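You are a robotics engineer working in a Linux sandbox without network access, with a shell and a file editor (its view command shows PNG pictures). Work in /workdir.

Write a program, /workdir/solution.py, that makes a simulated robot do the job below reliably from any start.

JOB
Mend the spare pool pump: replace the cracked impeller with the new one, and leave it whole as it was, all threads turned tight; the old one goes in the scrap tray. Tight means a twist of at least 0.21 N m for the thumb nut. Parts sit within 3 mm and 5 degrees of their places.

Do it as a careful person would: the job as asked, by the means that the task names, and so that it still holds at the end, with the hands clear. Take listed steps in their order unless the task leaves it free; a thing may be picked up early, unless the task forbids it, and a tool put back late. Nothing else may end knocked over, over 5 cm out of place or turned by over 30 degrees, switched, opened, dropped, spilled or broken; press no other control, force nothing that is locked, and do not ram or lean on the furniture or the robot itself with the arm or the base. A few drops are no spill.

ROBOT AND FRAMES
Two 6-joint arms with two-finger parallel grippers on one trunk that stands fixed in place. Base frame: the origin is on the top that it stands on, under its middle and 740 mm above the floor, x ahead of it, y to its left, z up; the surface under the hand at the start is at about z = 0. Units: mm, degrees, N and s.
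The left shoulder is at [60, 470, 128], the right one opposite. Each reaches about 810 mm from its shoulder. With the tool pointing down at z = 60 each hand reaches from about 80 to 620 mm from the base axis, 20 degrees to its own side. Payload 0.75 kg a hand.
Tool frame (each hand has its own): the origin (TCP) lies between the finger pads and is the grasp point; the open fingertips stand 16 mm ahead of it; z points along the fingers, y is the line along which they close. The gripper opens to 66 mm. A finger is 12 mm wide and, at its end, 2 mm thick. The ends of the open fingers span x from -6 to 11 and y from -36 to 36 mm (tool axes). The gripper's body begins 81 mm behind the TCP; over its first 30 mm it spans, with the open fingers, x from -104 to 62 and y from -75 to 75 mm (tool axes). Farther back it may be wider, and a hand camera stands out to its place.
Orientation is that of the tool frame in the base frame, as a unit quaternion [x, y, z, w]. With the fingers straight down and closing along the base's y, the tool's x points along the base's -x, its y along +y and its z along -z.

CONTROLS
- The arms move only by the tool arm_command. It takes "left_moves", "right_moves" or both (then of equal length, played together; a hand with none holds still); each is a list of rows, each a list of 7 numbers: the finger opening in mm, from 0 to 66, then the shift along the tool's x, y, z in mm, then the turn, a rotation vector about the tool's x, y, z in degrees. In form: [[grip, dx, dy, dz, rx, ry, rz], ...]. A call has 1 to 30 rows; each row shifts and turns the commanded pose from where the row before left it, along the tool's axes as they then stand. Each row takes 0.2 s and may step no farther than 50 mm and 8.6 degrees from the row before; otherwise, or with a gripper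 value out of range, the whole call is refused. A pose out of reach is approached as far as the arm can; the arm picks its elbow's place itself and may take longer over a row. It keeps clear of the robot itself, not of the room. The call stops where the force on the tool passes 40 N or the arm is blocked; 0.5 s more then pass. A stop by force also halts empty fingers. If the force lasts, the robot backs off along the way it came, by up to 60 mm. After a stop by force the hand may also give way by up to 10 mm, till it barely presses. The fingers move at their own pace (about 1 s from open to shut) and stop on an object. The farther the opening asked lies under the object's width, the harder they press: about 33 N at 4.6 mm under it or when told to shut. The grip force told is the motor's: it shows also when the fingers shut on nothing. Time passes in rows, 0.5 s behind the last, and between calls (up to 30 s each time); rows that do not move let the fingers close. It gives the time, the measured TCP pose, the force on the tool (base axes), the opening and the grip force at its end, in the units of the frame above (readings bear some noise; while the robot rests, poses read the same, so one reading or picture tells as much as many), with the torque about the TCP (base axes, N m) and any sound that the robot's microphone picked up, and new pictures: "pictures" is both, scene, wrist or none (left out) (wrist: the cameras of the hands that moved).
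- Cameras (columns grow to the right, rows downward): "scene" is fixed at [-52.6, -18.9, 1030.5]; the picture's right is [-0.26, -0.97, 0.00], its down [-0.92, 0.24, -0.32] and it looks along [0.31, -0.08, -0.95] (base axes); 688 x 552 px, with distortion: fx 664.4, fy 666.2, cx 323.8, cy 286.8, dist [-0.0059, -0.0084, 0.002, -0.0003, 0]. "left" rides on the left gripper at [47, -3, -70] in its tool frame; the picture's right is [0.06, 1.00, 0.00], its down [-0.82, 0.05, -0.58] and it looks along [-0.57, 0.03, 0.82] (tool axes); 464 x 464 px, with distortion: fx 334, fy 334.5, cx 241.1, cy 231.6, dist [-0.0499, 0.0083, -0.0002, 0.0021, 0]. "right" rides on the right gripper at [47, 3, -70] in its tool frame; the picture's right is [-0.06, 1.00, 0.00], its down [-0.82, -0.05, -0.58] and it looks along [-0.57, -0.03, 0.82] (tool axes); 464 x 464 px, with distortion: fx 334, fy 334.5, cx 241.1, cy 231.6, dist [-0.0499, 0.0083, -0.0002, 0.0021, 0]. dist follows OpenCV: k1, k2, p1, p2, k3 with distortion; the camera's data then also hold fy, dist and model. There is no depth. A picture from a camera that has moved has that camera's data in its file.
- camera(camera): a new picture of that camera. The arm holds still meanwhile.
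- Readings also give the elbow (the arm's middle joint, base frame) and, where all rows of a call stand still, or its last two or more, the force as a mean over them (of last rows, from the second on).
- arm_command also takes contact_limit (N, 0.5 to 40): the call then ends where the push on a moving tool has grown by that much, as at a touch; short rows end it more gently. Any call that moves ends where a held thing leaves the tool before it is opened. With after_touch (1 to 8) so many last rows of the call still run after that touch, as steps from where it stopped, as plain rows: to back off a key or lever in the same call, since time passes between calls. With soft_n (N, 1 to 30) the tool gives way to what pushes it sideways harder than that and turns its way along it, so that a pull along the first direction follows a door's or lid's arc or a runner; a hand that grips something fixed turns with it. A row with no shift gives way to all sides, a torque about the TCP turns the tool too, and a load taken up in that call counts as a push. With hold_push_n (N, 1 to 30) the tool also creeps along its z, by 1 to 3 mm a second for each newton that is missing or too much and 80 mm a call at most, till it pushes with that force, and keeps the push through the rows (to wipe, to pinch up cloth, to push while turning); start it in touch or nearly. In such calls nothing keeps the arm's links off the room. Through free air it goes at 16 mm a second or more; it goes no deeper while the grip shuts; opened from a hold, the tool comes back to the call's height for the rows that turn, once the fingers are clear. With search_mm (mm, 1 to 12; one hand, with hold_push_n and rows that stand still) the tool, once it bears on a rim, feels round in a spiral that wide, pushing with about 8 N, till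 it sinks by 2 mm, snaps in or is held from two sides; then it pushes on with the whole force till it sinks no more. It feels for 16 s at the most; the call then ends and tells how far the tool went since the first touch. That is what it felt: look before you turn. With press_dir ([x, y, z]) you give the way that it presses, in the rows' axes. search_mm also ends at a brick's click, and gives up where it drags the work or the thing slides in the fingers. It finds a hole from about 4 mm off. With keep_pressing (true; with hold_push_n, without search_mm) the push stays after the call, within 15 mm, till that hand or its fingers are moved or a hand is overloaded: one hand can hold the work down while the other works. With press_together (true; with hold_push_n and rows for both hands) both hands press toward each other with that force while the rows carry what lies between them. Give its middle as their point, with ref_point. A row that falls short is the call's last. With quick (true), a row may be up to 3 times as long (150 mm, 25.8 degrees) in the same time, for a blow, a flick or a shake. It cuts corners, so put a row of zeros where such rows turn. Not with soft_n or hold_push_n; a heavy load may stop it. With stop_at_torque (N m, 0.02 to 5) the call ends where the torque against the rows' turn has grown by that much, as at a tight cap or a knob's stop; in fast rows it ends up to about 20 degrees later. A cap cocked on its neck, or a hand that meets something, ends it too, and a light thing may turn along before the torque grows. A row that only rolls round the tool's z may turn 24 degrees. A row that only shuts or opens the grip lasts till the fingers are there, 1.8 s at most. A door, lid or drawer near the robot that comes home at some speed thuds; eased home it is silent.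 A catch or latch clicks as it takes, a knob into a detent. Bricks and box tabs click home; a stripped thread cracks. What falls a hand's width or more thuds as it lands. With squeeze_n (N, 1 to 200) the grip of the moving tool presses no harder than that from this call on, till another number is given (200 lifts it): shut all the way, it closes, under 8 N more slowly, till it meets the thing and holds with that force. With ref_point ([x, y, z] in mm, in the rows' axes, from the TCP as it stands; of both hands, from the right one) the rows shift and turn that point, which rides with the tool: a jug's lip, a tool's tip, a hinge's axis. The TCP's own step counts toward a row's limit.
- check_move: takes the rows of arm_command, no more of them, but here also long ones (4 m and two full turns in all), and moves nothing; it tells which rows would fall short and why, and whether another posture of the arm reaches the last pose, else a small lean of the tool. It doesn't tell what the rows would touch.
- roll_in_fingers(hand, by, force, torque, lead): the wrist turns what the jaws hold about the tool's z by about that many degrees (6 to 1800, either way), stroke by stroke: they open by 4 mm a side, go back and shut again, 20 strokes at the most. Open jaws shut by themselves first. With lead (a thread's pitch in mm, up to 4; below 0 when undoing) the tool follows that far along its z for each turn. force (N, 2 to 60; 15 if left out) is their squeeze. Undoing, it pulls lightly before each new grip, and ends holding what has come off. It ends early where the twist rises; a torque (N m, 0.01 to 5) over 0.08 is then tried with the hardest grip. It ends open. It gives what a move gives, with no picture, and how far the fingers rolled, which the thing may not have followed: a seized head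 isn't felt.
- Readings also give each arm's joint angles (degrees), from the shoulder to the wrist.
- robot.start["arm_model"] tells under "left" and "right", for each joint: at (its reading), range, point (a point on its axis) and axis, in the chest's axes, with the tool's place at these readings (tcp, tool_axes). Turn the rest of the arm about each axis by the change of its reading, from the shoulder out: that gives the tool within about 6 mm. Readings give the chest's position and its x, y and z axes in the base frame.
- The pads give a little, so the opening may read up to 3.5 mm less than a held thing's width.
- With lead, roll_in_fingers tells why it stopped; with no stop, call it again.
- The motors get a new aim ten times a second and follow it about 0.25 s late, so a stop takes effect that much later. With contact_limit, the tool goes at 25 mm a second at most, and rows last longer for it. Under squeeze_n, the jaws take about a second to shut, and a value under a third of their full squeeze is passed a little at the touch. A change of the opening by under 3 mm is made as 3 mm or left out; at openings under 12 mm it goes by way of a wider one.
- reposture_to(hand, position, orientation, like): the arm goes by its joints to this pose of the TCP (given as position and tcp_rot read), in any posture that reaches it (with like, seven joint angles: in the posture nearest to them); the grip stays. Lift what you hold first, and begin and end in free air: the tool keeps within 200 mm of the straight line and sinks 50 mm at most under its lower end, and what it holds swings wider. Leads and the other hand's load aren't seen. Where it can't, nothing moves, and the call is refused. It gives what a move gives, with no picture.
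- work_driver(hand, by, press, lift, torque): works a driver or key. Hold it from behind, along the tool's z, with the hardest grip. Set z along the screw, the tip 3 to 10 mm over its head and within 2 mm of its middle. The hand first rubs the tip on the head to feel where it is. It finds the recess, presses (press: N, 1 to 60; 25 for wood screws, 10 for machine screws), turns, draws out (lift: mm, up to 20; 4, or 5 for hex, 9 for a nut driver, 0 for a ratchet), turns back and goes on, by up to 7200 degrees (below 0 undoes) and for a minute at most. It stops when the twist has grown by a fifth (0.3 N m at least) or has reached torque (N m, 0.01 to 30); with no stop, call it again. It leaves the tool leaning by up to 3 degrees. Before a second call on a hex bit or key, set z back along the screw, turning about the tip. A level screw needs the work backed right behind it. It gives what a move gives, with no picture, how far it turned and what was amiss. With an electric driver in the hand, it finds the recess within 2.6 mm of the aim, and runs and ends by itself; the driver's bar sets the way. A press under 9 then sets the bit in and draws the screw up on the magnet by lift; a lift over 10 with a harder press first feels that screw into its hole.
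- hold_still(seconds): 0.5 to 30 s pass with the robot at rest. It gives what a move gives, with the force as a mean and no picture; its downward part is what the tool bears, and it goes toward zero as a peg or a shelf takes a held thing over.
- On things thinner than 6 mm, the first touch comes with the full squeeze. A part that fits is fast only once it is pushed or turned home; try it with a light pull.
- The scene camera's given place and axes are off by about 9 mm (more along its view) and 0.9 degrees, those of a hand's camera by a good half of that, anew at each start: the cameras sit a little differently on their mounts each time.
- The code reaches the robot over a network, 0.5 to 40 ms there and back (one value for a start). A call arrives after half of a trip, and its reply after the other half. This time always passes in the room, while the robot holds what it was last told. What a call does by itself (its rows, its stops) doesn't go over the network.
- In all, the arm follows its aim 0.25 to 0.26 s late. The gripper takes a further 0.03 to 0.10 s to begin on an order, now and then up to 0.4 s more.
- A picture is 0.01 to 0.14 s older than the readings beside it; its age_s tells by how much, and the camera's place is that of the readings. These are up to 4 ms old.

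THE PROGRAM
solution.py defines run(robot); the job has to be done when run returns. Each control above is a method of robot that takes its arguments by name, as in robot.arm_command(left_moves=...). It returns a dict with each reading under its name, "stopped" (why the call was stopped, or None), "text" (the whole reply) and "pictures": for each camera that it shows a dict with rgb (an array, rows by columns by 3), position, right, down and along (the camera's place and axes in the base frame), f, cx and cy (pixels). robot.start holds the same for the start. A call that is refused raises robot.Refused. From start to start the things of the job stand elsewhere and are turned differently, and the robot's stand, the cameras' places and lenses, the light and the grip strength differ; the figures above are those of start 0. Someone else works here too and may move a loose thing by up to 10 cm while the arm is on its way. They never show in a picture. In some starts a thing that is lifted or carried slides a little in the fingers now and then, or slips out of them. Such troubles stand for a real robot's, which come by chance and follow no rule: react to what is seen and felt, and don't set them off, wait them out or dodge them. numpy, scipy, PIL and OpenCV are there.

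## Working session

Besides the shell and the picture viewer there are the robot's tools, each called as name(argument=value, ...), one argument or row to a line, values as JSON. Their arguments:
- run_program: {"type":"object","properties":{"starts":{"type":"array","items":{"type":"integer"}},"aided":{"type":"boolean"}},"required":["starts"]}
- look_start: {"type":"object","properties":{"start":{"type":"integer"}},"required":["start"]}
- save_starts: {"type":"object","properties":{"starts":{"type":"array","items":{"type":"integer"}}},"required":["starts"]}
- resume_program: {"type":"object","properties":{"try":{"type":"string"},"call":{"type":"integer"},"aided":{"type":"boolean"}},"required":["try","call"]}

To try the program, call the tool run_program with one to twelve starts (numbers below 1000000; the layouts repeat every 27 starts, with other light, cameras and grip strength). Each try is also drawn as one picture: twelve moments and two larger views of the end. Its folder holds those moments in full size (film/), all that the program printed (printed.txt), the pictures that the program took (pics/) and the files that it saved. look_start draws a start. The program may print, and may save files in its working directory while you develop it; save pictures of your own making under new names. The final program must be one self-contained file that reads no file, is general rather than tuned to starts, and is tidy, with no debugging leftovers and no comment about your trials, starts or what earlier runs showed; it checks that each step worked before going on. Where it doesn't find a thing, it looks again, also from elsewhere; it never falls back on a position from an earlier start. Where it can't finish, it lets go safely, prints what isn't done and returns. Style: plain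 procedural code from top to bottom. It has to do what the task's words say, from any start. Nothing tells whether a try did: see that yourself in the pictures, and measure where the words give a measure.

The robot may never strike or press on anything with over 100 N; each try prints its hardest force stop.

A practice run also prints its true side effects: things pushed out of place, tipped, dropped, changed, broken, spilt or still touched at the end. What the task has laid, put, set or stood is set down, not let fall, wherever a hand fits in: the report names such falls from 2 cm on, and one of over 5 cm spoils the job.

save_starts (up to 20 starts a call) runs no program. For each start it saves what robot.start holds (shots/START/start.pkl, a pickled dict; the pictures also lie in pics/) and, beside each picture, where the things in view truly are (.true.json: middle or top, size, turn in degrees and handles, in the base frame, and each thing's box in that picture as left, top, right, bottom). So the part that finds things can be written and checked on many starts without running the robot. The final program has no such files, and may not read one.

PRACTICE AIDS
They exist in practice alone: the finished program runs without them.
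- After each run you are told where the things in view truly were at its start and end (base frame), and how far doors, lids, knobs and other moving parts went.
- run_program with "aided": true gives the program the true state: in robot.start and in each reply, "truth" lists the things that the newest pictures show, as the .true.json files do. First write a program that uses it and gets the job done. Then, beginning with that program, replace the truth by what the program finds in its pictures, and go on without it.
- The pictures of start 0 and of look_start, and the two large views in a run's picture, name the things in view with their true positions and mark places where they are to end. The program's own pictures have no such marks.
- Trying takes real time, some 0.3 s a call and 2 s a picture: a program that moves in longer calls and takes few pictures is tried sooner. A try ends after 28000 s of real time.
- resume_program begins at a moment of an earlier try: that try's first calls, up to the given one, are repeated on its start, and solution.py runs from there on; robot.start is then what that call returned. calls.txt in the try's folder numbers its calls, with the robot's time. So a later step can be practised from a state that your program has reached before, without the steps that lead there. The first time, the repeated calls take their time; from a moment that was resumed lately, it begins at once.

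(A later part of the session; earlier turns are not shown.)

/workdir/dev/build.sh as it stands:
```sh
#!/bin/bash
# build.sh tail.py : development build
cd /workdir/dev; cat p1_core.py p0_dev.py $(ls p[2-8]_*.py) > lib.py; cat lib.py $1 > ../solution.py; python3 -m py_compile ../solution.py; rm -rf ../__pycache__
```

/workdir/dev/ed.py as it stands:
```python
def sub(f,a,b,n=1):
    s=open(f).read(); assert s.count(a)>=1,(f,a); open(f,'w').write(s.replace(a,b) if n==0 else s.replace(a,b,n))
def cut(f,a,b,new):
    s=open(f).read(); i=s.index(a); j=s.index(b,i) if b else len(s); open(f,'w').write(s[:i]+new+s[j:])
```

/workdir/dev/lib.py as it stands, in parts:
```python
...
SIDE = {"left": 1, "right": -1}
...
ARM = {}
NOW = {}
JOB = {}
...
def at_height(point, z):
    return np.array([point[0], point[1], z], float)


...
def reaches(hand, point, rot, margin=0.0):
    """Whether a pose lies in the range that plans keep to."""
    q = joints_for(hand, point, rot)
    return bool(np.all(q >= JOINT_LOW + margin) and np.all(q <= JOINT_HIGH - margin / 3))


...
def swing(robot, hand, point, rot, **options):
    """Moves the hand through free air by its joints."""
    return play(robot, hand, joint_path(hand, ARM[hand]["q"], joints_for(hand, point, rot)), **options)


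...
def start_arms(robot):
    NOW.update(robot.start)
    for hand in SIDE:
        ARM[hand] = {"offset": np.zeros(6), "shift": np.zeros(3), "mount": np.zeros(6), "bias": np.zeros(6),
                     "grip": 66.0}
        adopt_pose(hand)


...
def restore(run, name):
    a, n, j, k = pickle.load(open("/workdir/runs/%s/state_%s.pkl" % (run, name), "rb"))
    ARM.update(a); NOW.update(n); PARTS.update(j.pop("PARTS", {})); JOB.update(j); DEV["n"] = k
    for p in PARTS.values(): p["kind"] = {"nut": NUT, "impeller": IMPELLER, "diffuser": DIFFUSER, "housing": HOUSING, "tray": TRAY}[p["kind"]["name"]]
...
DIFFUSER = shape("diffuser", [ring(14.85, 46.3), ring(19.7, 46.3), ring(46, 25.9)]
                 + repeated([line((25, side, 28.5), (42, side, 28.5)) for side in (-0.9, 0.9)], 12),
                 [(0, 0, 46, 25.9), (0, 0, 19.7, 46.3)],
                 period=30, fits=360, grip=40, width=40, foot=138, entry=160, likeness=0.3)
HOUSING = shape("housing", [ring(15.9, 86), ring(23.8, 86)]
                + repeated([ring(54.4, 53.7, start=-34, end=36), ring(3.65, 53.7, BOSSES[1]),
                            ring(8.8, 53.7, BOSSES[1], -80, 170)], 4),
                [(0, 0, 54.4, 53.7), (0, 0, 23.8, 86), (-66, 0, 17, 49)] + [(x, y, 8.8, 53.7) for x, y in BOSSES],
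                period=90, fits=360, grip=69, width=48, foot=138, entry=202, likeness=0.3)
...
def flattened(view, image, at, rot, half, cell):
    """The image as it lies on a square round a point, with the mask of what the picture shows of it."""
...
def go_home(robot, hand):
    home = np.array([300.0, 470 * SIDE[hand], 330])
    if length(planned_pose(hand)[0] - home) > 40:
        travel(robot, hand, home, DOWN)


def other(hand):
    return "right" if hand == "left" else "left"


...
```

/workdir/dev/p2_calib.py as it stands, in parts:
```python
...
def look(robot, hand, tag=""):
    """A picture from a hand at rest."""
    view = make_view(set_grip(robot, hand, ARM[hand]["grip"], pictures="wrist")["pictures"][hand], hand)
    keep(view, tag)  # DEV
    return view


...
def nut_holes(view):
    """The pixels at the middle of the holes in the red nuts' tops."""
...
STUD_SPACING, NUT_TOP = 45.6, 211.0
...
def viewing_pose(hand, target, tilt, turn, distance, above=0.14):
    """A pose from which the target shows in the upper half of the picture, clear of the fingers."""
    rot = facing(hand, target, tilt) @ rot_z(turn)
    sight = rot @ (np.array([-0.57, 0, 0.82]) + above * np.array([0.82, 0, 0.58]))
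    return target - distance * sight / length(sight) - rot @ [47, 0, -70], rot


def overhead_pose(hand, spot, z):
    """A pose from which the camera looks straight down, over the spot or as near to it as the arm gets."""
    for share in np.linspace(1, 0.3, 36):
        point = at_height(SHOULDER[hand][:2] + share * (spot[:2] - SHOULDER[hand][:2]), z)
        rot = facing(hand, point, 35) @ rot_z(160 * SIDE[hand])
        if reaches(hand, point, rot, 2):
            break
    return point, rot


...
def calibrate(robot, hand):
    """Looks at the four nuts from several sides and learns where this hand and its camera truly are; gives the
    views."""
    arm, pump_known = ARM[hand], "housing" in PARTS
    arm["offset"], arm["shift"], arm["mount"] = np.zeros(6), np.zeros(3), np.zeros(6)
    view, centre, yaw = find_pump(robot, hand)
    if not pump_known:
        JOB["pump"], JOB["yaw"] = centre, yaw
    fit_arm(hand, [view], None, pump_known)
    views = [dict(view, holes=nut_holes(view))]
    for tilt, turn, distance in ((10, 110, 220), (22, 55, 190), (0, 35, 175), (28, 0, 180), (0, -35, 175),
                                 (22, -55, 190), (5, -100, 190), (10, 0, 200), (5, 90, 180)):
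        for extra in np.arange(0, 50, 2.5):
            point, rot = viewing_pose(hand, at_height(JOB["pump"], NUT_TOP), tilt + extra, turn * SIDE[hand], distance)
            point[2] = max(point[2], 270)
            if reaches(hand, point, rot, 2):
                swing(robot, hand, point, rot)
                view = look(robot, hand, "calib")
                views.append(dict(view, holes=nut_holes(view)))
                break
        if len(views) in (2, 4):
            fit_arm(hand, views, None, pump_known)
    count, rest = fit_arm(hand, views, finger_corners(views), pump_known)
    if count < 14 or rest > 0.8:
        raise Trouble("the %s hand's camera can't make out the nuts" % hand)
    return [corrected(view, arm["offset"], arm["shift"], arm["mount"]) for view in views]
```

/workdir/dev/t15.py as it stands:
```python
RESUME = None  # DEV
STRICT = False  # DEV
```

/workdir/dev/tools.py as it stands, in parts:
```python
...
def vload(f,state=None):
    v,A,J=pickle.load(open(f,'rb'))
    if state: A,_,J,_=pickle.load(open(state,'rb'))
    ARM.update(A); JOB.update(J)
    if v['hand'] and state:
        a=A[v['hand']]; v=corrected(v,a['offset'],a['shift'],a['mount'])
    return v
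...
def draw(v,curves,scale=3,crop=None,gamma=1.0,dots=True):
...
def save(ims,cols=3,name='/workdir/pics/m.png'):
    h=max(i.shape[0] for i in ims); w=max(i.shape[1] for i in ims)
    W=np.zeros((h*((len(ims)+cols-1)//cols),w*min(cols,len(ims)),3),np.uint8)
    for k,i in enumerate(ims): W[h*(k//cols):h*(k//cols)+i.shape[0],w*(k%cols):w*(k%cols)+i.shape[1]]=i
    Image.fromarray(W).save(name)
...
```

resume_program(
  try="028_start14",
  call=267,
  aided=true,
)

```text
start 14: the program ran to its end; ended at 570 s after 23 calls; force stops 0; side effects: none; picture: runs/036_start14/film.png
truly, at the start (base frame, mm): new impeller middle [134.0, -35.0, 16.0], turned 39.0 degrees; pump diffuser middle [277.0, 106.0, 161.0], turned -90.0 degrees; pump housing middle [264.0, 106.0, 181.0], turned -90.0 degrees; thumb nut middle [232.0, 152.0, 202.0], turned -90.0 degrees; thumb nut middle [323.0, 152.0, 202.0], turned -90.0 degrees; thumb nut middle [232.0, 61.0, 202.0], turned -90.0 degrees; thumb nut middle [323.0, 61.0, 202.0], turned -90.0 degrees; cracked impeller middle [277.0, 106.0, 158.0], turned -90.0 degrees; spare scrap top [257.0, -244.0, 4.0], turned -90.0 degrees; scrap tray middle [257.0, -244.0, 15.0], turned -90.0 degrees; leaflet middle [474.0, -154.0, 133.0], turned -102.0 degrees
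truly, at the end (base frame, mm): new impeller middle [134.0, -35.0, 16.0], turned 39.0 degrees; pump diffuser middle [411.0, 117.0, 23.0], turned -108.0 degrees; pump housing middle [96.0, 233.0, 43.0], turned -109.0 degrees; thumb nut middle [431.0, 218.0, 10.0], turned -62.0 degrees; thumb nut middle [392.0, 277.0, 10.0], turned -137.0 degrees; thumb nut middle [252.0, 296.0, 10.0], turned -84.0 degrees; thumb nut middle [319.0, 300.0, 10.0], turned -111.0 degrees; cracked impeller middle [277.0, 106.0, 158.0], turned -90.0 degrees; spare scrap top [257.0, -244.0, 4.0], turned -90.0 degrees; scrap tray middle [257.0, -244.0, 15.0], turned -90.0 degrees; leaflet middle [474.0, -154.0, 133.0], turned -102.0 degrees
('028_start14', 's9', 'diffuser', 3)
9 hand at [383.51 173.7    0.  ] pump [278.28 108.95   0.  ] TRUE [411.0, 117.0] z[0.0, 46.0] yaw -108.0 tilt 180
```

resume_program(
  try="028_start14",
  call=267,
  aided=true,
)

```text
start 14: the program ran to its end; ended at 569 s after 21 calls; force stops 0; side effects: spare diffuser on the floor; picture: runs/037_start14/film.png
truly, at the start (base frame, mm): new impeller middle [134.0, -35.0, 16.0], turned 39.0 degrees; pump diffuser middle [277.0, 106.0, 161.0], turned -90.0 degrees; pump housing middle [264.0, 106.0, 181.0], turned -90.0 degrees; thumb nut middle [232.0, 152.0, 202.0], turned -90.0 degrees; thumb nut middle [323.0, 152.0, 202.0], turned -90.0 degrees; thumb nut middle [232.0, 61.0, 202.0], turned -90.0 degrees; thumb nut middle [323.0, 61.0, 202.0], turned -90.0 degrees; cracked impeller middle [277.0, 106.0, 158.0], turned -90.0 degrees; spare scrap top [257.0, -244.0, 4.0], turned -90.0 degrees; scrap tray middle [257.0, -244.0, 15.0], turned -90.0 degrees; leaflet middle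 [474.0, -154.0, 133.0], turned -102.0 degrees
truly, at the end (base frame, mm): new impeller middle [134.0, -35.0, 16.0], turned 39.0 degrees; pump housing middle [96.0, 233.0, 43.0], turned -109.0 degrees; thumb nut middle [431.0, 218.0, 10.0], turned -62.0 degrees; thumb nut middle [392.0, 277.0, 10.0], turned -137.0 degrees; thumb nut middle [252.0, 296.0, 10.0], turned -84.0 degrees; thumb nut middle [319.0, 300.0, 10.0], turned -111.0 degrees; cracked impeller middle [277.0, 106.0, 158.0], turned -90.0 degrees; spare scrap top [257.0, -244.0, 4.0], turned -90.0 degrees; scrap tray middle [257.0, -244.0, 15.0], turned -90.0 degrees; leaflet middle [474.0, -154.0, 133.0], turned -102.0 degrees
('028_start14', 's9', 'diffuser', 4)
9 hand at [410.7  200.93   0.  ] pump [278.28 108.95   0.  ] TRUE [750.0, 648.0] z[-740.0, -694.0] yaw 178.0 tilt 180
```

resume_program(
  try="027_start15",
  call=285,
  aided=true,
)

```text
start 15: the program ran to its end; ended at 715 s after 23 calls; force stops 0; side effects: none; picture: runs/038_start15/film.png
truly, at the start (base frame, mm): new impeller middle [196.0, -232.0, 16.0], turned 142.0 degrees; pump diffuser middle [348.0, -35.0, 161.0], turned -90.0 degrees; pump housing middle [334.0, -35.0, 181.0], turned -90.0 degrees; thumb nut middle [303.0, 10.0, 202.0], turned -90.0 degrees; thumb nut middle [394.0, 10.0, 202.0], turned -90.0 degrees; thumb nut middle [303.0, -81.0, 202.0], turned -90.0 degrees; thumb nut middle [394.0, -81.0, 202.0], turned -90.0 degrees; cracked impeller middle [348.0, -35.0, 158.0], turned -90.0 degrees; spare scrap top [328.0, -385.0, 4.0], turned -90.0 degrees; scrap tray middle [328.0, -385.0, 15.0], turned -90.0 degrees; leaflet middle [578.0, -341.0, 133.0], turned -98.0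 degrees
truly, at the end (base frame, mm): new impeller middle [196.0, -232.0, 16.0], turned 142.0 degrees; pump diffuser middle [348.0, -35.0, 161.0], turned -92.0 degrees; pump housing middle [275.0, 33.0, 154.0], turned -119.0 degrees; thumb nut middle [390.0, 150.0, 10.0], turned -92.0 degrees; thumb nut middle [323.0, 158.0, 10.0], turned -99.0 degrees; thumb nut middle [357.0, -233.0, 10.0], turned -142.0 degrees; thumb nut middle [179.0, -141.0, 10.0], turned -85.0 degrees; cracked impeller middle [348.0, -35.0, 158.0], turned -90.0 degrees; spare scrap top [328.0, -385.0, 4.0], turned -90.0 degrees
('027_start15', 's8', 'housing', 2)
6 hand at [253.49  -3.86   0.  ] pump [349.36 -33.2    0.  ] TRUE [275.0, 33.0] z[60.0, 247.0] yaw -119.0 tilt 52
```

resume_program(
  try="027_start15",
  call=285,
  aided=true,
)

```text
start 15: the program ran to its end; ended at 715 s after 22 calls; force stops 0; side effects: none; picture: runs/039_start15/film.png
truly, at the start (base frame, mm): new impeller middle [196.0, -232.0, 16.0], turned 142.0 degrees; pump diffuser middle [348.0, -35.0, 161.0], turned -90.0 degrees; pump housing middle [334.0, -35.0, 181.0], turned -90.0 degrees; thumb nut middle [303.0, 10.0, 202.0], turned -90.0 degrees; thumb nut middle [394.0, 10.0, 202.0], turned -90.0 degrees; thumb nut middle [303.0, -81.0, 202.0], turned -90.0 degrees; thumb nut middle [394.0, -81.0, 202.0], turned -90.0 degrees; cracked impeller middle [348.0, -35.0, 158.0], turned -90.0 degrees; spare scrap top [328.0, -385.0, 4.0], turned -90.0 degrees; scrap tray middle [328.0, -385.0, 15.0], turned -90.0 degrees; leaflet middle [578.0, -341.0, 133.0], turned -98.0 degrees
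truly, at the end (base frame, mm): new impeller middle [196.0, -232.0, 16.0], turned 142.0 degrees; pump diffuser middle [348.0, -36.0, 161.0], turned -90.0 degrees; pump housing middle [287.0, 43.0, 153.0], turned -140.0 degrees; thumb nut middle [390.0, 150.0, 10.0], turned -92.0 degrees; thumb nut middle [323.0, 158.0, 10.0], turned -99.0 degrees; thumb nut middle [357.0, -233.0, 10.0], turned -142.0 degrees; cracked impeller middle [348.0, -35.0, 158.0], turned -90.0 degrees; spare scrap top [328.0, -385.0, 4.0], turned -90.0 degrees
('027_start15', 's8', 'housing', 3)
6 hand at [216.34   1.37   0.  ] pump [349.36 -33.2    0.  ] TRUE [287.0, 43.0] z[69.0, 237.0] yaw -140.0 tilt 54
```

resume_program(
  try="027_start15",
  call=316,
  aided=true,
)

```text
start 15: the program ran to its end; ended at 749 s after 20 calls; force stops 0; side effects: none; picture: runs/040_start15/film.png
truly, at the start (base frame, mm): new impeller middle [196.0, -232.0, 16.0], turned 142.0 degrees; pump diffuser middle [348.0, -35.0, 161.0], turned -90.0 degrees; pump housing middle [334.0, -35.0, 181.0], turned -90.0 degrees; thumb nut middle [303.0, 10.0, 202.0], turned -90.0 degrees; thumb nut middle [394.0, 10.0, 202.0], turned -90.0 degrees; thumb nut middle [303.0, -81.0, 202.0], turned -90.0 degrees; thumb nut middle [394.0, -81.0, 202.0], turned -90.0 degrees; cracked impeller middle [348.0, -35.0, 158.0], turned -90.0 degrees; spare scrap top [328.0, -385.0, 4.0], turned -90.0 degrees; scrap tray middle [328.0, -385.0, 15.0], turned -90.0 degrees; leaflet middle [578.0, -341.0, 133.0], turned -98.0 degrees
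truly, at the end (base frame, mm): new impeller middle [196.0, -232.0, 16.0], turned 142.0 degrees; pump diffuser middle [348.0, -35.0, 161.0], turned -78.0 degrees; pump housing middle [143.0, -6.0, 43.0], turned -68.0 degrees; thumb nut middle [390.0, 150.0, 10.0], turned -92.0 degrees; thumb nut middle [323.0, 158.0, 10.0], turned -99.0 degrees; thumb nut middle [357.0, -233.0, 10.0], turned -142.0 degrees; thumb nut middle [179.0, -141.0, 10.0], turned -85.0 degrees; cracked impeller middle [348.0, -35.0, 158.0], turned -90.0 degrees; spare scrap top [328.0, -385.0, 4.0], turned -90.0 degrees
('027_start15', 's9', 'diffuser', 2)
10 hand at [270.17 -37.63   0.  ] pump [349.36 -33.2    0.  ] TRUE [348.0, -35.0] z[138.0, 184.0] yaw -78.0 tilt 0
```

resume_program(
  try="027_start15",
  call=316,
  aided=true,
)

```text
start 15: the program ran to its end; ended at 749 s after 20 calls; force stops 0; side effects: none; picture: runs/041_start15/film.png
truly, at the start (base frame, mm): new impeller middle [196.0, -232.0, 16.0], turned 142.0 degrees; pump diffuser middle [348.0, -35.0, 161.0], turned -90.0 degrees; pump housing middle [334.0, -35.0, 181.0], turned -90.0 degrees; thumb nut middle [303.0, 10.0, 202.0], turned -90.0 degrees; thumb nut middle [394.0, 10.0, 202.0], turned -90.0 degrees; thumb nut middle [303.0, -81.0, 202.0], turned -90.0 degrees; thumb nut middle [394.0, -81.0, 202.0], turned -90.0 degrees; cracked impeller middle [348.0, -35.0, 158.0], turned -90.0 degrees; spare scrap top [328.0, -385.0, 4.0], turned -90.0 degrees; scrap tray middle [328.0, -385.0, 15.0], turned -90.0 degrees; leaflet middle [578.0, -341.0, 133.0], turned -98.0 degrees
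truly, at the end (base frame, mm): new impeller middle [191.0, -240.0, 16.0], turned 143.0 degrees; pump diffuser middle [340.0, -223.0, 46.0], turned -111.0 degrees; pump housing middle [143.0, -5.0, 43.0], turned -68.0 degrees; thumb nut middle [390.0, 150.0, 10.0], turned -92.0 degrees; thumb nut middle [323.0, 158.0, 10.0], turned -99.0 degrees; thumb nut middle [416.0, -256.0, 10.0], turned -146.0 degrees; thumb nut middle [119.0, -188.0, 10.0], turned -134.0 degrees; cracked impeller middle [348.0, -35.0, 158.0], turned -90.0 degrees; spare scrap top [328.0, -385.0, 4.0], turned -90.0 degrees
('027_start15', 's9', 'diffuser', 3)
10 hand at [237.51 -49.46   0.  ] pump [349.36 -33.2    0.  ] TRUE [340.0, -223.0] z[-16.0, 108.0] yaw -111.0 tilt 90
```

```bash
cd /workdir/dev; ./build.sh t15.py; nproc; cat > an10.py <<'E'
import sys,time
from tools import *
SETS={'23':('027_start23','03[01][02468]_down','housing',5),'30':('030_start14','*_down','housing',5),'31':('031_start14','*_down','housing',5),'38':('038_start15','*_down','housing',5),'39':('039_start15','*_down','housing',5),'35':('035_start14','*_down','diffuser',5)}
def load(key):
    f,p,name,n=SETS[key]
    vs=[vload(g) for g in sorted(glob.glob('/workdir/runs/%s/views/%s.pkl'%(f,p)))[:n]]
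    return vs,{'housing':HOUSING,'diffuser':DIFFUSER}[name]
def fields_on(views, images, at, rot, half, cell):
    total=0
    for view,image in zip(views,images):
        flat, clear = flattened(view, image, at, rot, half, cell)
        dy, dx = np.gradient(flat, axis=(0, 1))
        weight = (clear / ((dx * dx + dy * dy).sum(2) + 0.06)).astype(np.float32)
        total=total+np.array([f.sum(2)*weight for f in (dy * dy - dx * dx, -2 * dx * dy)])
    return [cv2.GaussianBlur(f,(0,0),0.5) for f in total]
if __name__=='__main__':
    ims=[]
    for key in SETS:
        vs,kind=load(key)
        ims+=[draw(v,[],0.6,gamma=0.6) for v in vs]
    save(ims,5)
E
python3 an10.py
```

```text
2
```

View /workdir/pics/m.png

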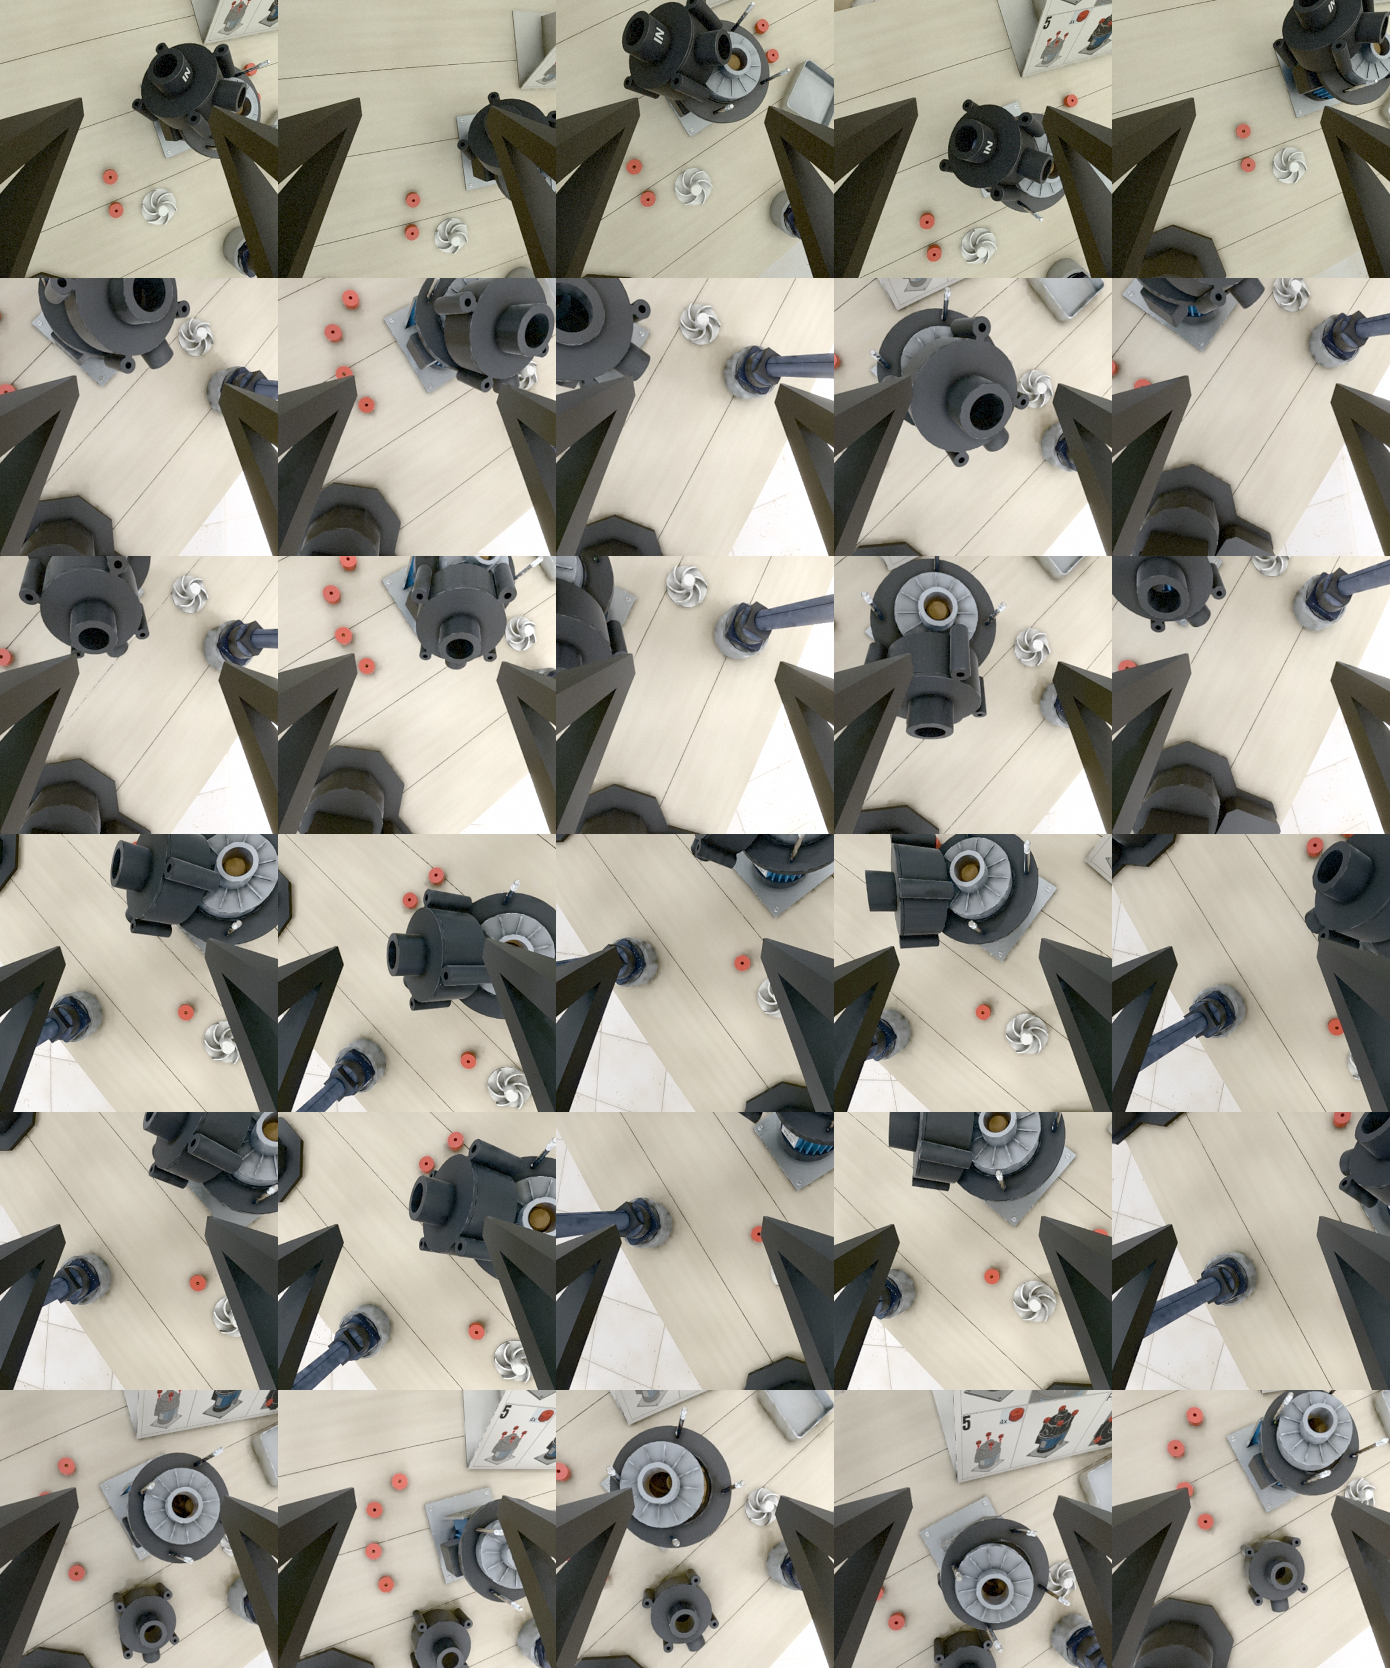

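```bash
cd /workdir/dev; python3 - <<'E'
from ed import *
sub('p2_calib.py','''def overhead_pose(''','''def look_from(robot, hand, target, tilt, turn, distance, lowest):
    """A picture of the target, with the hand tilted further if the arm needs that; None if it is out of reach."""
    for extra in np.arange(0, 50, 2.5):
        point, rot = viewing_pose(hand, target, tilt + extra, turn * SIDE[hand], distance)
        point[2] = max(point[2], lowest)
        if reaches(hand, point, rot, 2):
            swing(robot, hand, point, rot)
            return look(robot, hand, "round")
    return None


def overhead_pose(''')
cut('p2_calib.py','''    for tilt, turn, distance in ((10, 110, 220)''','''        if len(views) in (2, 4):''','''    for station in ((10, 110, 220), (22, 55, 190), (0, 35, 175), (28, 0, 180), (0, -35, 175), (22, -55, 190),
                    (5, -100, 190), (10, 0, 200), (5, 90, 180)):
        view = look_from(robot, hand, at_height(JOB["pump"], NUT_TOP), *station, 270)
        if view:
            views.append(dict(view, holes=nut_holes(view)))
''')
E
tail -2 ../runs/030_start14/calls.txt; for r in 030_start14 031_start14 035_start14 038_start15 039_start15; do grep "CHECKPOINT dropped" ../runs/$r/notes.txt; done
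cat > t17.py <<'E'
STRICT = False
def run(robot):
    start_arms(robot)
    K = len([d for d in os.listdir('/workdir/runs') if os.path.exists('/workdir/runs/%s/film.png' % d) and int(d[:3]) >= 42])
    folder, state = [('027_start23', 'trouble298'), ('030_start14', 'dropped'), ('031_start14', 'dropped'), ('035_start14', 'dropped'), ('038_start15', 'dropped'), ('039_start15', 'dropped')][K]
    restore(folder, state); NOW.update(robot.start)
    for hand in SIDE:
        ARM[hand]["grip"] = 66.0
        ARM[hand].pop("held", None)
    for hand in SIDE:
        go_home(robot, other(hand))
        for station in ((10, 150, 280), (5, 80, 280), (15, 0, 280), (5, -80, 280)):
            look_from(robot, hand, at_height(JOB["pump"], 200), *station, 310)
E
./build.sh t17.py
```

```text
261 535.2 s arm_command
262 535.9 s arm_command
[252 520s] CHECKPOINT dropped
[251 519s] CHECKPOINT dropped
[278 553s] CHECKPOINT dropped
[298 700s] CHECKPOINT dropped
[297 700s] CHECKPOINT dropped
```

```bash
cd /workdir/dev; ls -la; wc -l p*.py t15.py t17.py; cat build.sh; ls ../runs | tail -20
```

```text
total 332
drwxr-xr-x 4 agent agent  4096 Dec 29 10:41 .
drwxr-xr-x 7 agent agent  4096 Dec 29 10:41 ..
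-rw-r--r-- 1 agent agent   791 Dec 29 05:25 an1.py
-rw-r--r-- 1 agent agent  1096 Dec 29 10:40 an10.py
-rw-r--r-- 1 agent agent  2724 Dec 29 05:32 an2.py
-rw-r--r-- 1 agent agent  3233 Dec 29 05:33 an3.py
-rw-r--r-- 1 agent agent   816 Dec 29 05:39 an4.py
-rw-r--r-- 1 agent agent   884 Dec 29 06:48 an5.py
-rw-r--r-- 1 agent agent  1248 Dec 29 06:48 an6.py
-rw-r--r-- 1 agent agent  2563 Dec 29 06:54 an7.py
-rw-r--r-- 1 agent agent  1158 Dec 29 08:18 an8.py
-rw-r--r-- 1 agent agent  1176 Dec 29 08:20 an9.py
drwxr-xr-x 2 agent agent  4096 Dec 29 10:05 bak
-rw-r--r-- 1 agent agent  1673 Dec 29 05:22 base0.py
-rw-r--r-- 1 agent agent  3597 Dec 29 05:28 base1.py
-rwxr-xr-x 1 agent agent   213 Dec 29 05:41 build.sh
-rwxr-xr-x 1 agent agent   117 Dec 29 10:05 drop.sh
-rw-r--r-- 1 agent agent   258 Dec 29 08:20 ed.py
-rw-r--r-- 1 agent agent  1519 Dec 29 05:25 kin.py
-rw-r--r-- 1 agent agent 75916 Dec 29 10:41 lib.py
-rwxr-xr-x 1 agent agent   805 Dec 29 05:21 mont.py
drwxr-xr-x 2 agent agent  4096 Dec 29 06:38 old
-rw-r--r-- 1 agent agent  3289 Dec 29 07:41 p0_dev.py
-rw-r--r-- 1 agent agent 10056 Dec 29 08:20 p1_core.py
-rw-r--r-- 1 agent agent 12888 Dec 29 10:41 p2_calib.py
-rw-r--r-- 1 agent agent 11097 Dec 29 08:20 p3_parts.py
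-rw-r--r-- 1 agent agent 10317 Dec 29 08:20 p4_plan.py
-rw-r--r-- 1 agent agent 14138 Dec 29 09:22 p5_handle.py
-rw-r--r-- 1 agent agent  8220 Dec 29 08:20 p6_nuts.py
-rw-r--r-- 1 agent agent  5911 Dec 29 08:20 p7_job.py
-rw-r--r-- 1 agent agent  1578 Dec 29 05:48 t1.py
-rw-r--r-- 1 agent agent   515 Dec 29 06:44 t10.py
-rw-r--r-- 1 agent agent  1410 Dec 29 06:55 t11.py
-rw-r--r-- 1 agent agent  1139 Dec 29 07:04 t12.py
-rw-r--r-- 1 agent agent   313 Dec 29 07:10 t13.py
-rw-r--r-- 1 agent agent   509 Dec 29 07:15 t14.py
-rw-r--r-- 1 agent agent    43 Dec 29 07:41 t15.py
-rw-r--r-- 1 agent agent  1131 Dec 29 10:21 t16.py
-rw-r--r-- 1 agent agent   738 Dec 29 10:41 t17.py
-rw-r--r-- 1 agent agent  1469 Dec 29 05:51 t2.py
-rw-r--r-- 1 agent agent  1368 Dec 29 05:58 t3.py
-rw-r--r-- 1 agent agent   876 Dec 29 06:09 t4.py
-rw-r--r-- 1 agent agent  1051 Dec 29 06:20 t5.py
-rw-r--r-- 1 agent agent  1200 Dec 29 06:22 t6.py
-rw-r--r-- 1 agent agent  1144 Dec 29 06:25 t7.py
-rw-r--r-- 1 agent agent  1519 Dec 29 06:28 t8.py
-rw-r--r-- 1 agent agent   735 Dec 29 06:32 t9.py
-rw-r--r-- 1 agent agent  2826 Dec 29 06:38 tools.py
-rw-r--r-- 1 agent agent  2950 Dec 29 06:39 tune.py
-rw-r--r-- 1 agent agent   382 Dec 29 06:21 vm.py
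   59 p0_dev.py
  269 p1_core.py
  254 p2_calib.py
  188 p3_parts.py
  200 p4_plan.py
  304 p5_handle.py
  166 p6_nuts.py
  144 p7_job.py
    2 t15.py
   13 t17.py
 1599 total
#!/bin/bash
# build.sh tail.py : development build
cd /workdir/dev; cat p1_core.py p0_dev.py $(ls p[2-8]_*.py) > lib.py; cat lib.py $1 > ../solution.py; python3 -m py_compile ../solution.py; rm -rf ../__pycache__
028_start17
028_start18
028_start19
028_start20
028_start3
028_start7
028_start9
029_start14
030_start14
031_start14
032_start14
033_start14
034_start14
035_start14
036_start14
037_start14
038_start15
039_start15
040_start15
041_start15
```

```bash
cd /workdir/dev; cat p1_core.py p0_dev.py t15.py t17.py
```

```text
"""Replaces the cracked impeller of the pool pump."""
from itertools import combinations

import cv2
import numpy as np
from scipy.ndimage import distance_transform_edt, gaussian_filter, map_coordinates
from scipy.optimize import least_squares
from scipy.spatial.transform import Rotation

# The arms: links in mm, joints in degrees (the third of the seven read joints is rigid and left out).
SIDE = {"left": 1, "right": -1}
SHOULDER = {h: np.array([60.0, 470.0 * s, 128.0]) for h, s in SIDE.items()}
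SENSE = {"left": np.array([-1, 1, 1, -1, 1, -1.0]), "right": np.ones(6)}
UPPER_ARM, FOREARM, HAND, ELBOW_BEND = 305.8, 300.0, 199.65, 11.25
JOINT_LOW = np.array([-170, -100, 30, -100, 5, -171.0])
JOINT_HIGH = np.array([170, 66, 170, 100, 122, 171.0])
JOINT_SLACK = np.array([4, 3, 12, 4, 3, 3.5])
FRICTION = np.array([0.25, 0.58, 0.38, 0.1, 0.15, 0.27])
DOWN = np.diag([-1.0, 1.0, -1.0])
UP = np.array([0.0, 0.0, 1.0])
FINGERTIP = 15.7

ARM = {}
NOW = {}
JOB = {}
PARTS = {}


class Trouble(Exception):
    """A step can't be finished."""


# ---------------------------------------------------------------- kinematics

def rot_y(angle):
    c, s = np.cos(np.radians(angle)), np.sin(np.radians(angle))
    return np.array([[c, 0, s], [0, 1, 0], [-s, 0, c]])


def rot_z(angle):
    c, s = np.cos(np.radians(angle)), np.sin(np.radians(angle))
    return np.array([[c, -s, 0], [s, c, 0], [0, 0, 1]])


def to_vector(rot):
    return Rotation.from_matrix(rot).as_rotvec(degrees=True)


def to_matrix(vector):
    return Rotation.from_rotvec(vector, degrees=True).as_matrix()


def length(vector):
    return float(np.linalg.norm(vector))


def bearing(vector):
    return float(np.degrees(np.arctan2(vector[1], vector[0])))


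def wrap(angle, period=360):
    return (angle + period / 2) % period - period / 2


def at_height(point, z):
    return np.array([point[0], point[1], z], float)


def forward(hand, q):
    a = q * SENSE[hand]
    plane = rot_z(a[0])
    fore = plane @ rot_y(a[1] + a[2])
    rot = fore @ rot_z(a[3]) @ rot_y(a[4]) @ rot_z(a[5])
    upper = (plane @ rot_y(a[1] + ELBOW_BEND))[:, 2]
    return SHOULDER[hand] + UPPER_ARM * upper + FOREARM * fore[:, 2] + HAND * rot[:, 2], rot


def inverse(hand, point, rot):
    """The elbow-up joints for a pose; a pose too far away gives the stretched arm."""
    w = point - HAND * rot[:, 2] - SHOULDER[hand]
    c = np.clip((w @ w - UPPER_ARM ** 2 - FOREARM ** 2) / (2 * UPPER_ARM * FOREARM), -1, 1)
    bend = np.arccos(c)
    lean = np.arctan2(np.hypot(w[0], w[1]), w[2]) - np.arctan2(FOREARM * np.sin(bend), UPPER_ARM + FOREARM * c)
    arm = [bearing(w), np.degrees(lean) - ELBOW_BEND, np.degrees(bend) + ELBOW_BEND]
    m = (rot_z(arm[0]) @ rot_y(arm[1] + arm[2])).T @ rot
    wrist = [np.arctan2(m[1, 2], m[0, 2]), np.arccos(np.clip(m[2, 2], -1, 1)), np.arctan2(m[2, 1], -m[2, 0])]
    return np.r_[arm, np.degrees(wrist)] * SENSE[hand]


def joints_for(hand, point, rot):
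    """The joint readings at which the hand truly has this pose."""
    return inverse(hand, point - ARM[hand]["shift"], rot) - ARM[hand]["offset"]


def reaches(hand, point, rot, margin=0.0):
    """Whether a pose lies in the range that plans keep to."""
    q = joints_for(hand, point, rot)
    return bool(np.all(q >= JOINT_LOW + margin) and np.all(q <= JOINT_HIGH - margin / 3))


def possible(path):
    return bool(np.all(path >= JOINT_LOW - JOINT_SLACK) and np.all(path <= np.minimum(JOINT_HIGH + JOINT_SLACK, 176)))


def read_pose(hand):
    return np.array(NOW[hand + "_position"], float), Rotation.from_quat(NOW[hand + "_tcp_rot"]).as_matrix()


def read_joints(hand):
    coarse = np.delete(np.array(NOW[hand + "_joint angles"], float), 2)
    fine = inverse(hand, *read_pose(hand))
    return fine if np.abs(fine - coarse).max() < 2 else coarse


def pose_of(hand, q):
    point, rot = forward(hand, q + ARM[hand]["offset"])
    return point + ARM[hand]["shift"], rot


def true_pose(hand):
    return pose_of(hand, read_joints(hand))


def planned_pose(hand):
    return pose_of(hand, ARM[hand]["q"])


def lag(hand):
    """How far the hand is held off its planned place."""
    return true_pose(hand)[0] - planned_pose(hand)[0]


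def facing(hand, point, tilt=0.0, turn=0.0):
    """Fingers down and leaning away from the shoulder by tilt, the whole then turned about the vertical."""
    return rot_z(bearing(point - SHOULDER[hand]) + turn) @ rot_y(-tilt) @ DOWN


def sag(q):
    """How far each joint's aim has to lead it to bear the arm's weight."""
    tool = 0.08 * np.sin(np.radians(q[1] + q[2] + q[4]))
    fore = 0.45 * np.sin(np.radians(q[1] + q[2])) + tool
    upper = 0.75 * np.sin(np.radians(q[1] + ELBOW_BEND)) + fore
    return np.array([0, -1.37 * upper, -1.05 * fore, 0, -3 * tool - 0.1, 0])


# ---------------------------------------------------------------- motion

def call(robot, control, **arguments):
    reply = getattr(robot, control)(**arguments)
    NOW.update({key: value for key, value in reply.items() if key != "pictures"})
    trace(control, arguments, reply)  # DEV
    return reply


def adopt_pose(hand, slack=None):
    """Takes up where a control that moves by itself, or a stop, has left the arm."""
    arm, q = ARM[hand], read_joints(hand)
    arm["q"] = q
    if slack is None:
        arm["lean"] = np.zeros(6)
        arm["aim"] = forward(hand, q + sag(q) + arm["bias"])
    else:
        arm["aim"] = read_pose(hand)


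def play(robot, hand, path, grips=None, rest=0, **options):
    """Takes the joints through path, a row for each, with the aims led by sag and friction."""
    if not possible(path):
        raise Trouble("a place is out of the %s arm's reach" % hand)
    arm = ARM[hand]
    rows, states = [], []
    (point, rot), last, lean = arm["aim"], arm["q"], arm["lean"]
    for i, q in enumerate(path):
        lean = np.clip(lean + (q - last) / 0.04, -1, 1)
        aim = forward(hand, q + sag(q) + FRICTION * lean + arm["bias"])
        shift, turn = aim[0] - point, to_vector(rot.T @ aim[1])
        parts = int(max(length(shift) / 49, length(turn) / 8.4)) + 1
        if length(shift) < 0.15 and length(turn[:2]) < 0.15 and abs(turn[2]) > 8:
            shift, turn, parts = np.zeros(3), turn * [0, 0, 1], int(abs(turn[2]) / 23.9) + 1
        grip = arm["grip"] if grips is None else grips[i]
        for _ in range(parts):
            row = np.round(np.r_[grip, rot.T @ shift / parts, turn / parts], 1)
            rows.append([float(value) for value in row])
            point, rot = point + rot @ row[1:4], rot @ to_matrix(row[4:])
            states.append(((point, rot), q, lean))
        last = q
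    arm["grip"] = rows[-1][0]
    rows += [[arm["grip"], 0, 0, 0, 0, 0, 0]] * rest
    states += states[-1:] * rest
    pictures = options.pop("pictures", None)
    calls = (len(rows) + 29) // 30
    for part in np.array_split(np.arange(len(rows)), calls):
        if pictures and part[-1] == len(rows) - 1:
            options["pictures"] = pictures
        reply = call(robot, "arm_command", **{hand + "_moves": [rows[i] for i in part]}, **options)
        if reply["stopped"]:
            adopt_pose(hand, slack=True)
            break
        arm["aim"], arm["q"], arm["lean"] = states[part[-1]]
        if "out of reach" in reply["text"]:
            adopt_pose(hand)
    return reply


def joint_path(hand, start, goal, step=40.0):
    """Joint settings from start to goal that ease in and out, none farther apart than a row allows."""
    for count in range(1, 200):
        shares = np.linspace(0, 1, count + 1)
        path = [start + (goal - start) * s for s in 0.6 * shares + 0.4 * (3 * shares ** 2 - 2 * shares ** 3)]
        poses = [forward(hand, q) for q in path]
        if all(length(b[0] - a[0]) <= step and length(to_vector(a[1].T @ b[1])) <= 7.5
               for a, b in zip(poses, poses[1:])):
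            break
    return path[1:]


def straight_path(hand, start, goal, step):
    turn = to_vector(start[1].T @ goal[1])
    count = int(max(length(goal[0] - start[0]) / step, length(turn) / 7)) + 1
    return [joints_for(hand, start[0] + (goal[0] - start[0]) * s, start[1] @ to_matrix(turn * s))
            for s in np.linspace(0, 1, count + 1)[1:]]


def glide(robot, hand, point, rot, step=15.0, **options):
    """Moves the hand in a straight line."""
    return play(robot, hand, straight_path(hand, planned_pose(hand), (point, rot), step), **options)


def shift_by(robot, hand, shift, step=15.0, **options):
    point, rot = planned_pose(hand)
    return glide(robot, hand, point + shift, rot, step, **options)


def swing(robot, hand, point, rot, **options):
    """Moves the hand through free air by its joints."""
    return play(robot, hand, joint_path(hand, ARM[hand]["q"], joints_for(hand, point, rot)), **options)


def settle(robot, hand, point, rot, within=0.6, tries=6):
    """In free air, corrects the aim until the hand has the pose; gives the distance that is left."""
    arm, goal = ARM[hand], joints_for(hand, point, rot)
    for attempt in range(tries + 1):
        q = read_joints(hand)
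        arm["bias"] = np.clip(arm["bias"] + (arm["q"] - q) * (0.7 if attempt == 0 else 0.4), -4, 4)
        arm["q"] = q
        now, now_rot = true_pose(hand)
        miss = max(length((now - point) * [1, 1, 0.5]), length(to_vector(now_rot.T @ rot)) * 0.7)
        note("settle", attempt, now - point, to_vector(now_rot @ rot.T), arm["bias"])  # DEV
        if miss < within or attempt == tries:
            return miss
        play(robot, hand, [np.where(np.abs(goal - q) > 0.04, goal, q)], rest=1)


def set_grip(robot, hand, opening, **options):
    ARM[hand]["grip"] = float(opening)
    return call(robot, "arm_command", **{hand + "_moves": [[float(opening), 0, 0, 0, 0, 0, 0]]}, **options)


def opening(hand):
    return NOW[hand + "_grip_width"]


def start_arms(robot):
    NOW.update(robot.start)
    for hand in SIDE:
        ARM[hand] = {"offset": np.zeros(6), "shift": np.zeros(3), "mount": np.zeros(6), "bias": np.zeros(6),
                     "grip": 66.0}
        adopt_pose(hand)


# DEV-BEGIN
import pickle, time, os
np.set_printoptions(precision=2, suppress=True, linewidth=220)
DEV = {"n": 0, "log": None, "t0": time.time(), "views": []}
def note(*a):
    if DEV["log"] is None: DEV["log"] = open("notes.txt", "w")
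    print("[%d %.0fs]" % (DEV["n"], NOW.get("time", 0)), *[("%.2f" % v if isinstance(v, (float, np.floating)) else v) for v in a], file=DEV["log"], flush=True)
def trace(control, arguments, reply):
    DEV["n"] += 1
    if reply.get("stopped"): note("STOPPED", control, reply["stopped"])
    extra = [l for l in reply.get("text", "").split("\n") if not l.startswith(("time:", "left_", "right_", "chest", "left joints", "right joints", "taken", "stops so far"))]
    if extra and not reply.get("stopped"): note("TEXT", control, " | ".join(extra)[:400])
def checkpoint(name):
    note("CHECKPOINT", name)
    pickle.dump((ARM, NOW, dict(JOB, PARTS=PARTS), DEV["n"]), open("state_%s.pkl" % name, "wb"))
def restore(run, name):
    a, n, j, k = pickle.load(open("/workdir/runs/%s/state_%s.pkl" % (run, name), "rb"))
    ARM.update(a); NOW.update(n); PARTS.update(j.pop("PARTS", {})); JOB.update(j); DEV["n"] = k
    for p in PARTS.values(): p["kind"] = {"nut": NUT, "impeller": IMPELLER, "diffuser": DIFFUSER, "housing": HOUSING, "tray": TRAY}[p["kind"]["name"]]
def keep(view, tag):
    os.makedirs("views", exist_ok=True)
    name = "%04d_%s" % (DEV["n"], tag)
    pickle.dump((dict(view, truth=NOW.get("truth")), ARM, dict({k: v for k, v in JOB.items() if k not in ("bare", "seen", "strange", "free")}, PARTS={n: dict(p, kind=p["kind"]["name"]) for n, p in PARTS.items()})), open("views/%s.pkl" % name, "wb"))
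def truth(name, near=None):
    t = [t for t in NOW.get("truth") or [] if t["name"] == name]
    if near is not None: t = sorted(t, key=lambda t: length(np.array(t["centre"][:2]) - near[:2]))
    return (t[0]["centre"], t[0]["yaw"], t[0]["tilt"]) if t else None
# DEV-END

# DEV-BEGIN
def resync(robot, h):
    ARM[h]['bias'][:] = 0
    p, R = forward(h, ARM[h]['q'] + sag(ARM[h]['q']))
    call(robot, 'reposture_to', hand=h, position=[float(x) for x in p], orientation=[float(x) for x in Rotation.from_matrix(R).as_quat()], like=NOW[h + '_joint angles'])
    ARM[h]['aim'] = (p, R); ARM[h]['lean'][:] = 0
def tour(robot, h, target, tag, views=((0, 0, 150), (10, 70, 150), (10, -70, 150), (35, 0, 150), (0, 150, 150))):
    for tilt, turn, d in views:
        p, R = viewing_pose(h, target, tilt, turn, d)
        if reaches(h, p, R):
            swing(robot, h, p, R); look(robot, h, tag)
# DEV-END

# DEV-BEGIN
def dev_truth(name, at):
    kind = PARTS[name]["kind"]
    key = {"nut": "thumb nut", "housing": "pump housing", "diffuser": "pump diffuser", "tray": "scrap tray"}.get(kind["name"], "new impeller" if "new" in name else "cracked impeller")
    t = [t for t in NOW.get("truth") or [] if t["name"] == key]
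    t = sorted(t, key=lambda t: length(np.array(t["centre"]) - at))
    return "TRUE %s z%s yaw %s tilt %s" % (t[0]["centre"][:2], t[0]["foot_top_z"], t[0]["yaw"], t[0]["tilt"]) if t else ""
# DEV-END

# DEV-BEGIN
def dev_resume(robot):
    DEV["strict"] = STRICT
    if not RESUME: return 0
    restore(RESUME[0], RESUME[1]); NOW.update(robot.start)
    return RESUME[2] if len(RESUME) > 2 else int(RESUME[1][1:])
# DEV-END
RESUME = None  # DEV
STRICT = False  # DEV
STRICT = False
def run(robot):
    start_arms(robot)
    K = len([d for d in os.listdir('/workdir/runs') if os.path.exists('/workdir/runs/%s/film.png' % d) and int(d[:3]) >= 42])
    folder, state = [('027_start23', 'trouble298'), ('030_start14', 'dropped'), ('031_start14', 'dropped'), ('035_start14', 'dropped'), ('038_start15', 'dropped'), ('039_start15', 'dropped')][K]
    restore(folder, state); NOW.update(robot.start)
    for hand in SIDE:
        ARM[hand]["grip"] = 66.0
        ARM[hand].pop("held", None)
    for hand in SIDE:
        go_home(robot, other(hand))
        for station in ((10, 150, 280), (5, 80, 280), (15, 0, 280), (5, -80, 280)):
            look_from(robot, hand, at_height(JOB["pump"], 200), *station, 310)
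```

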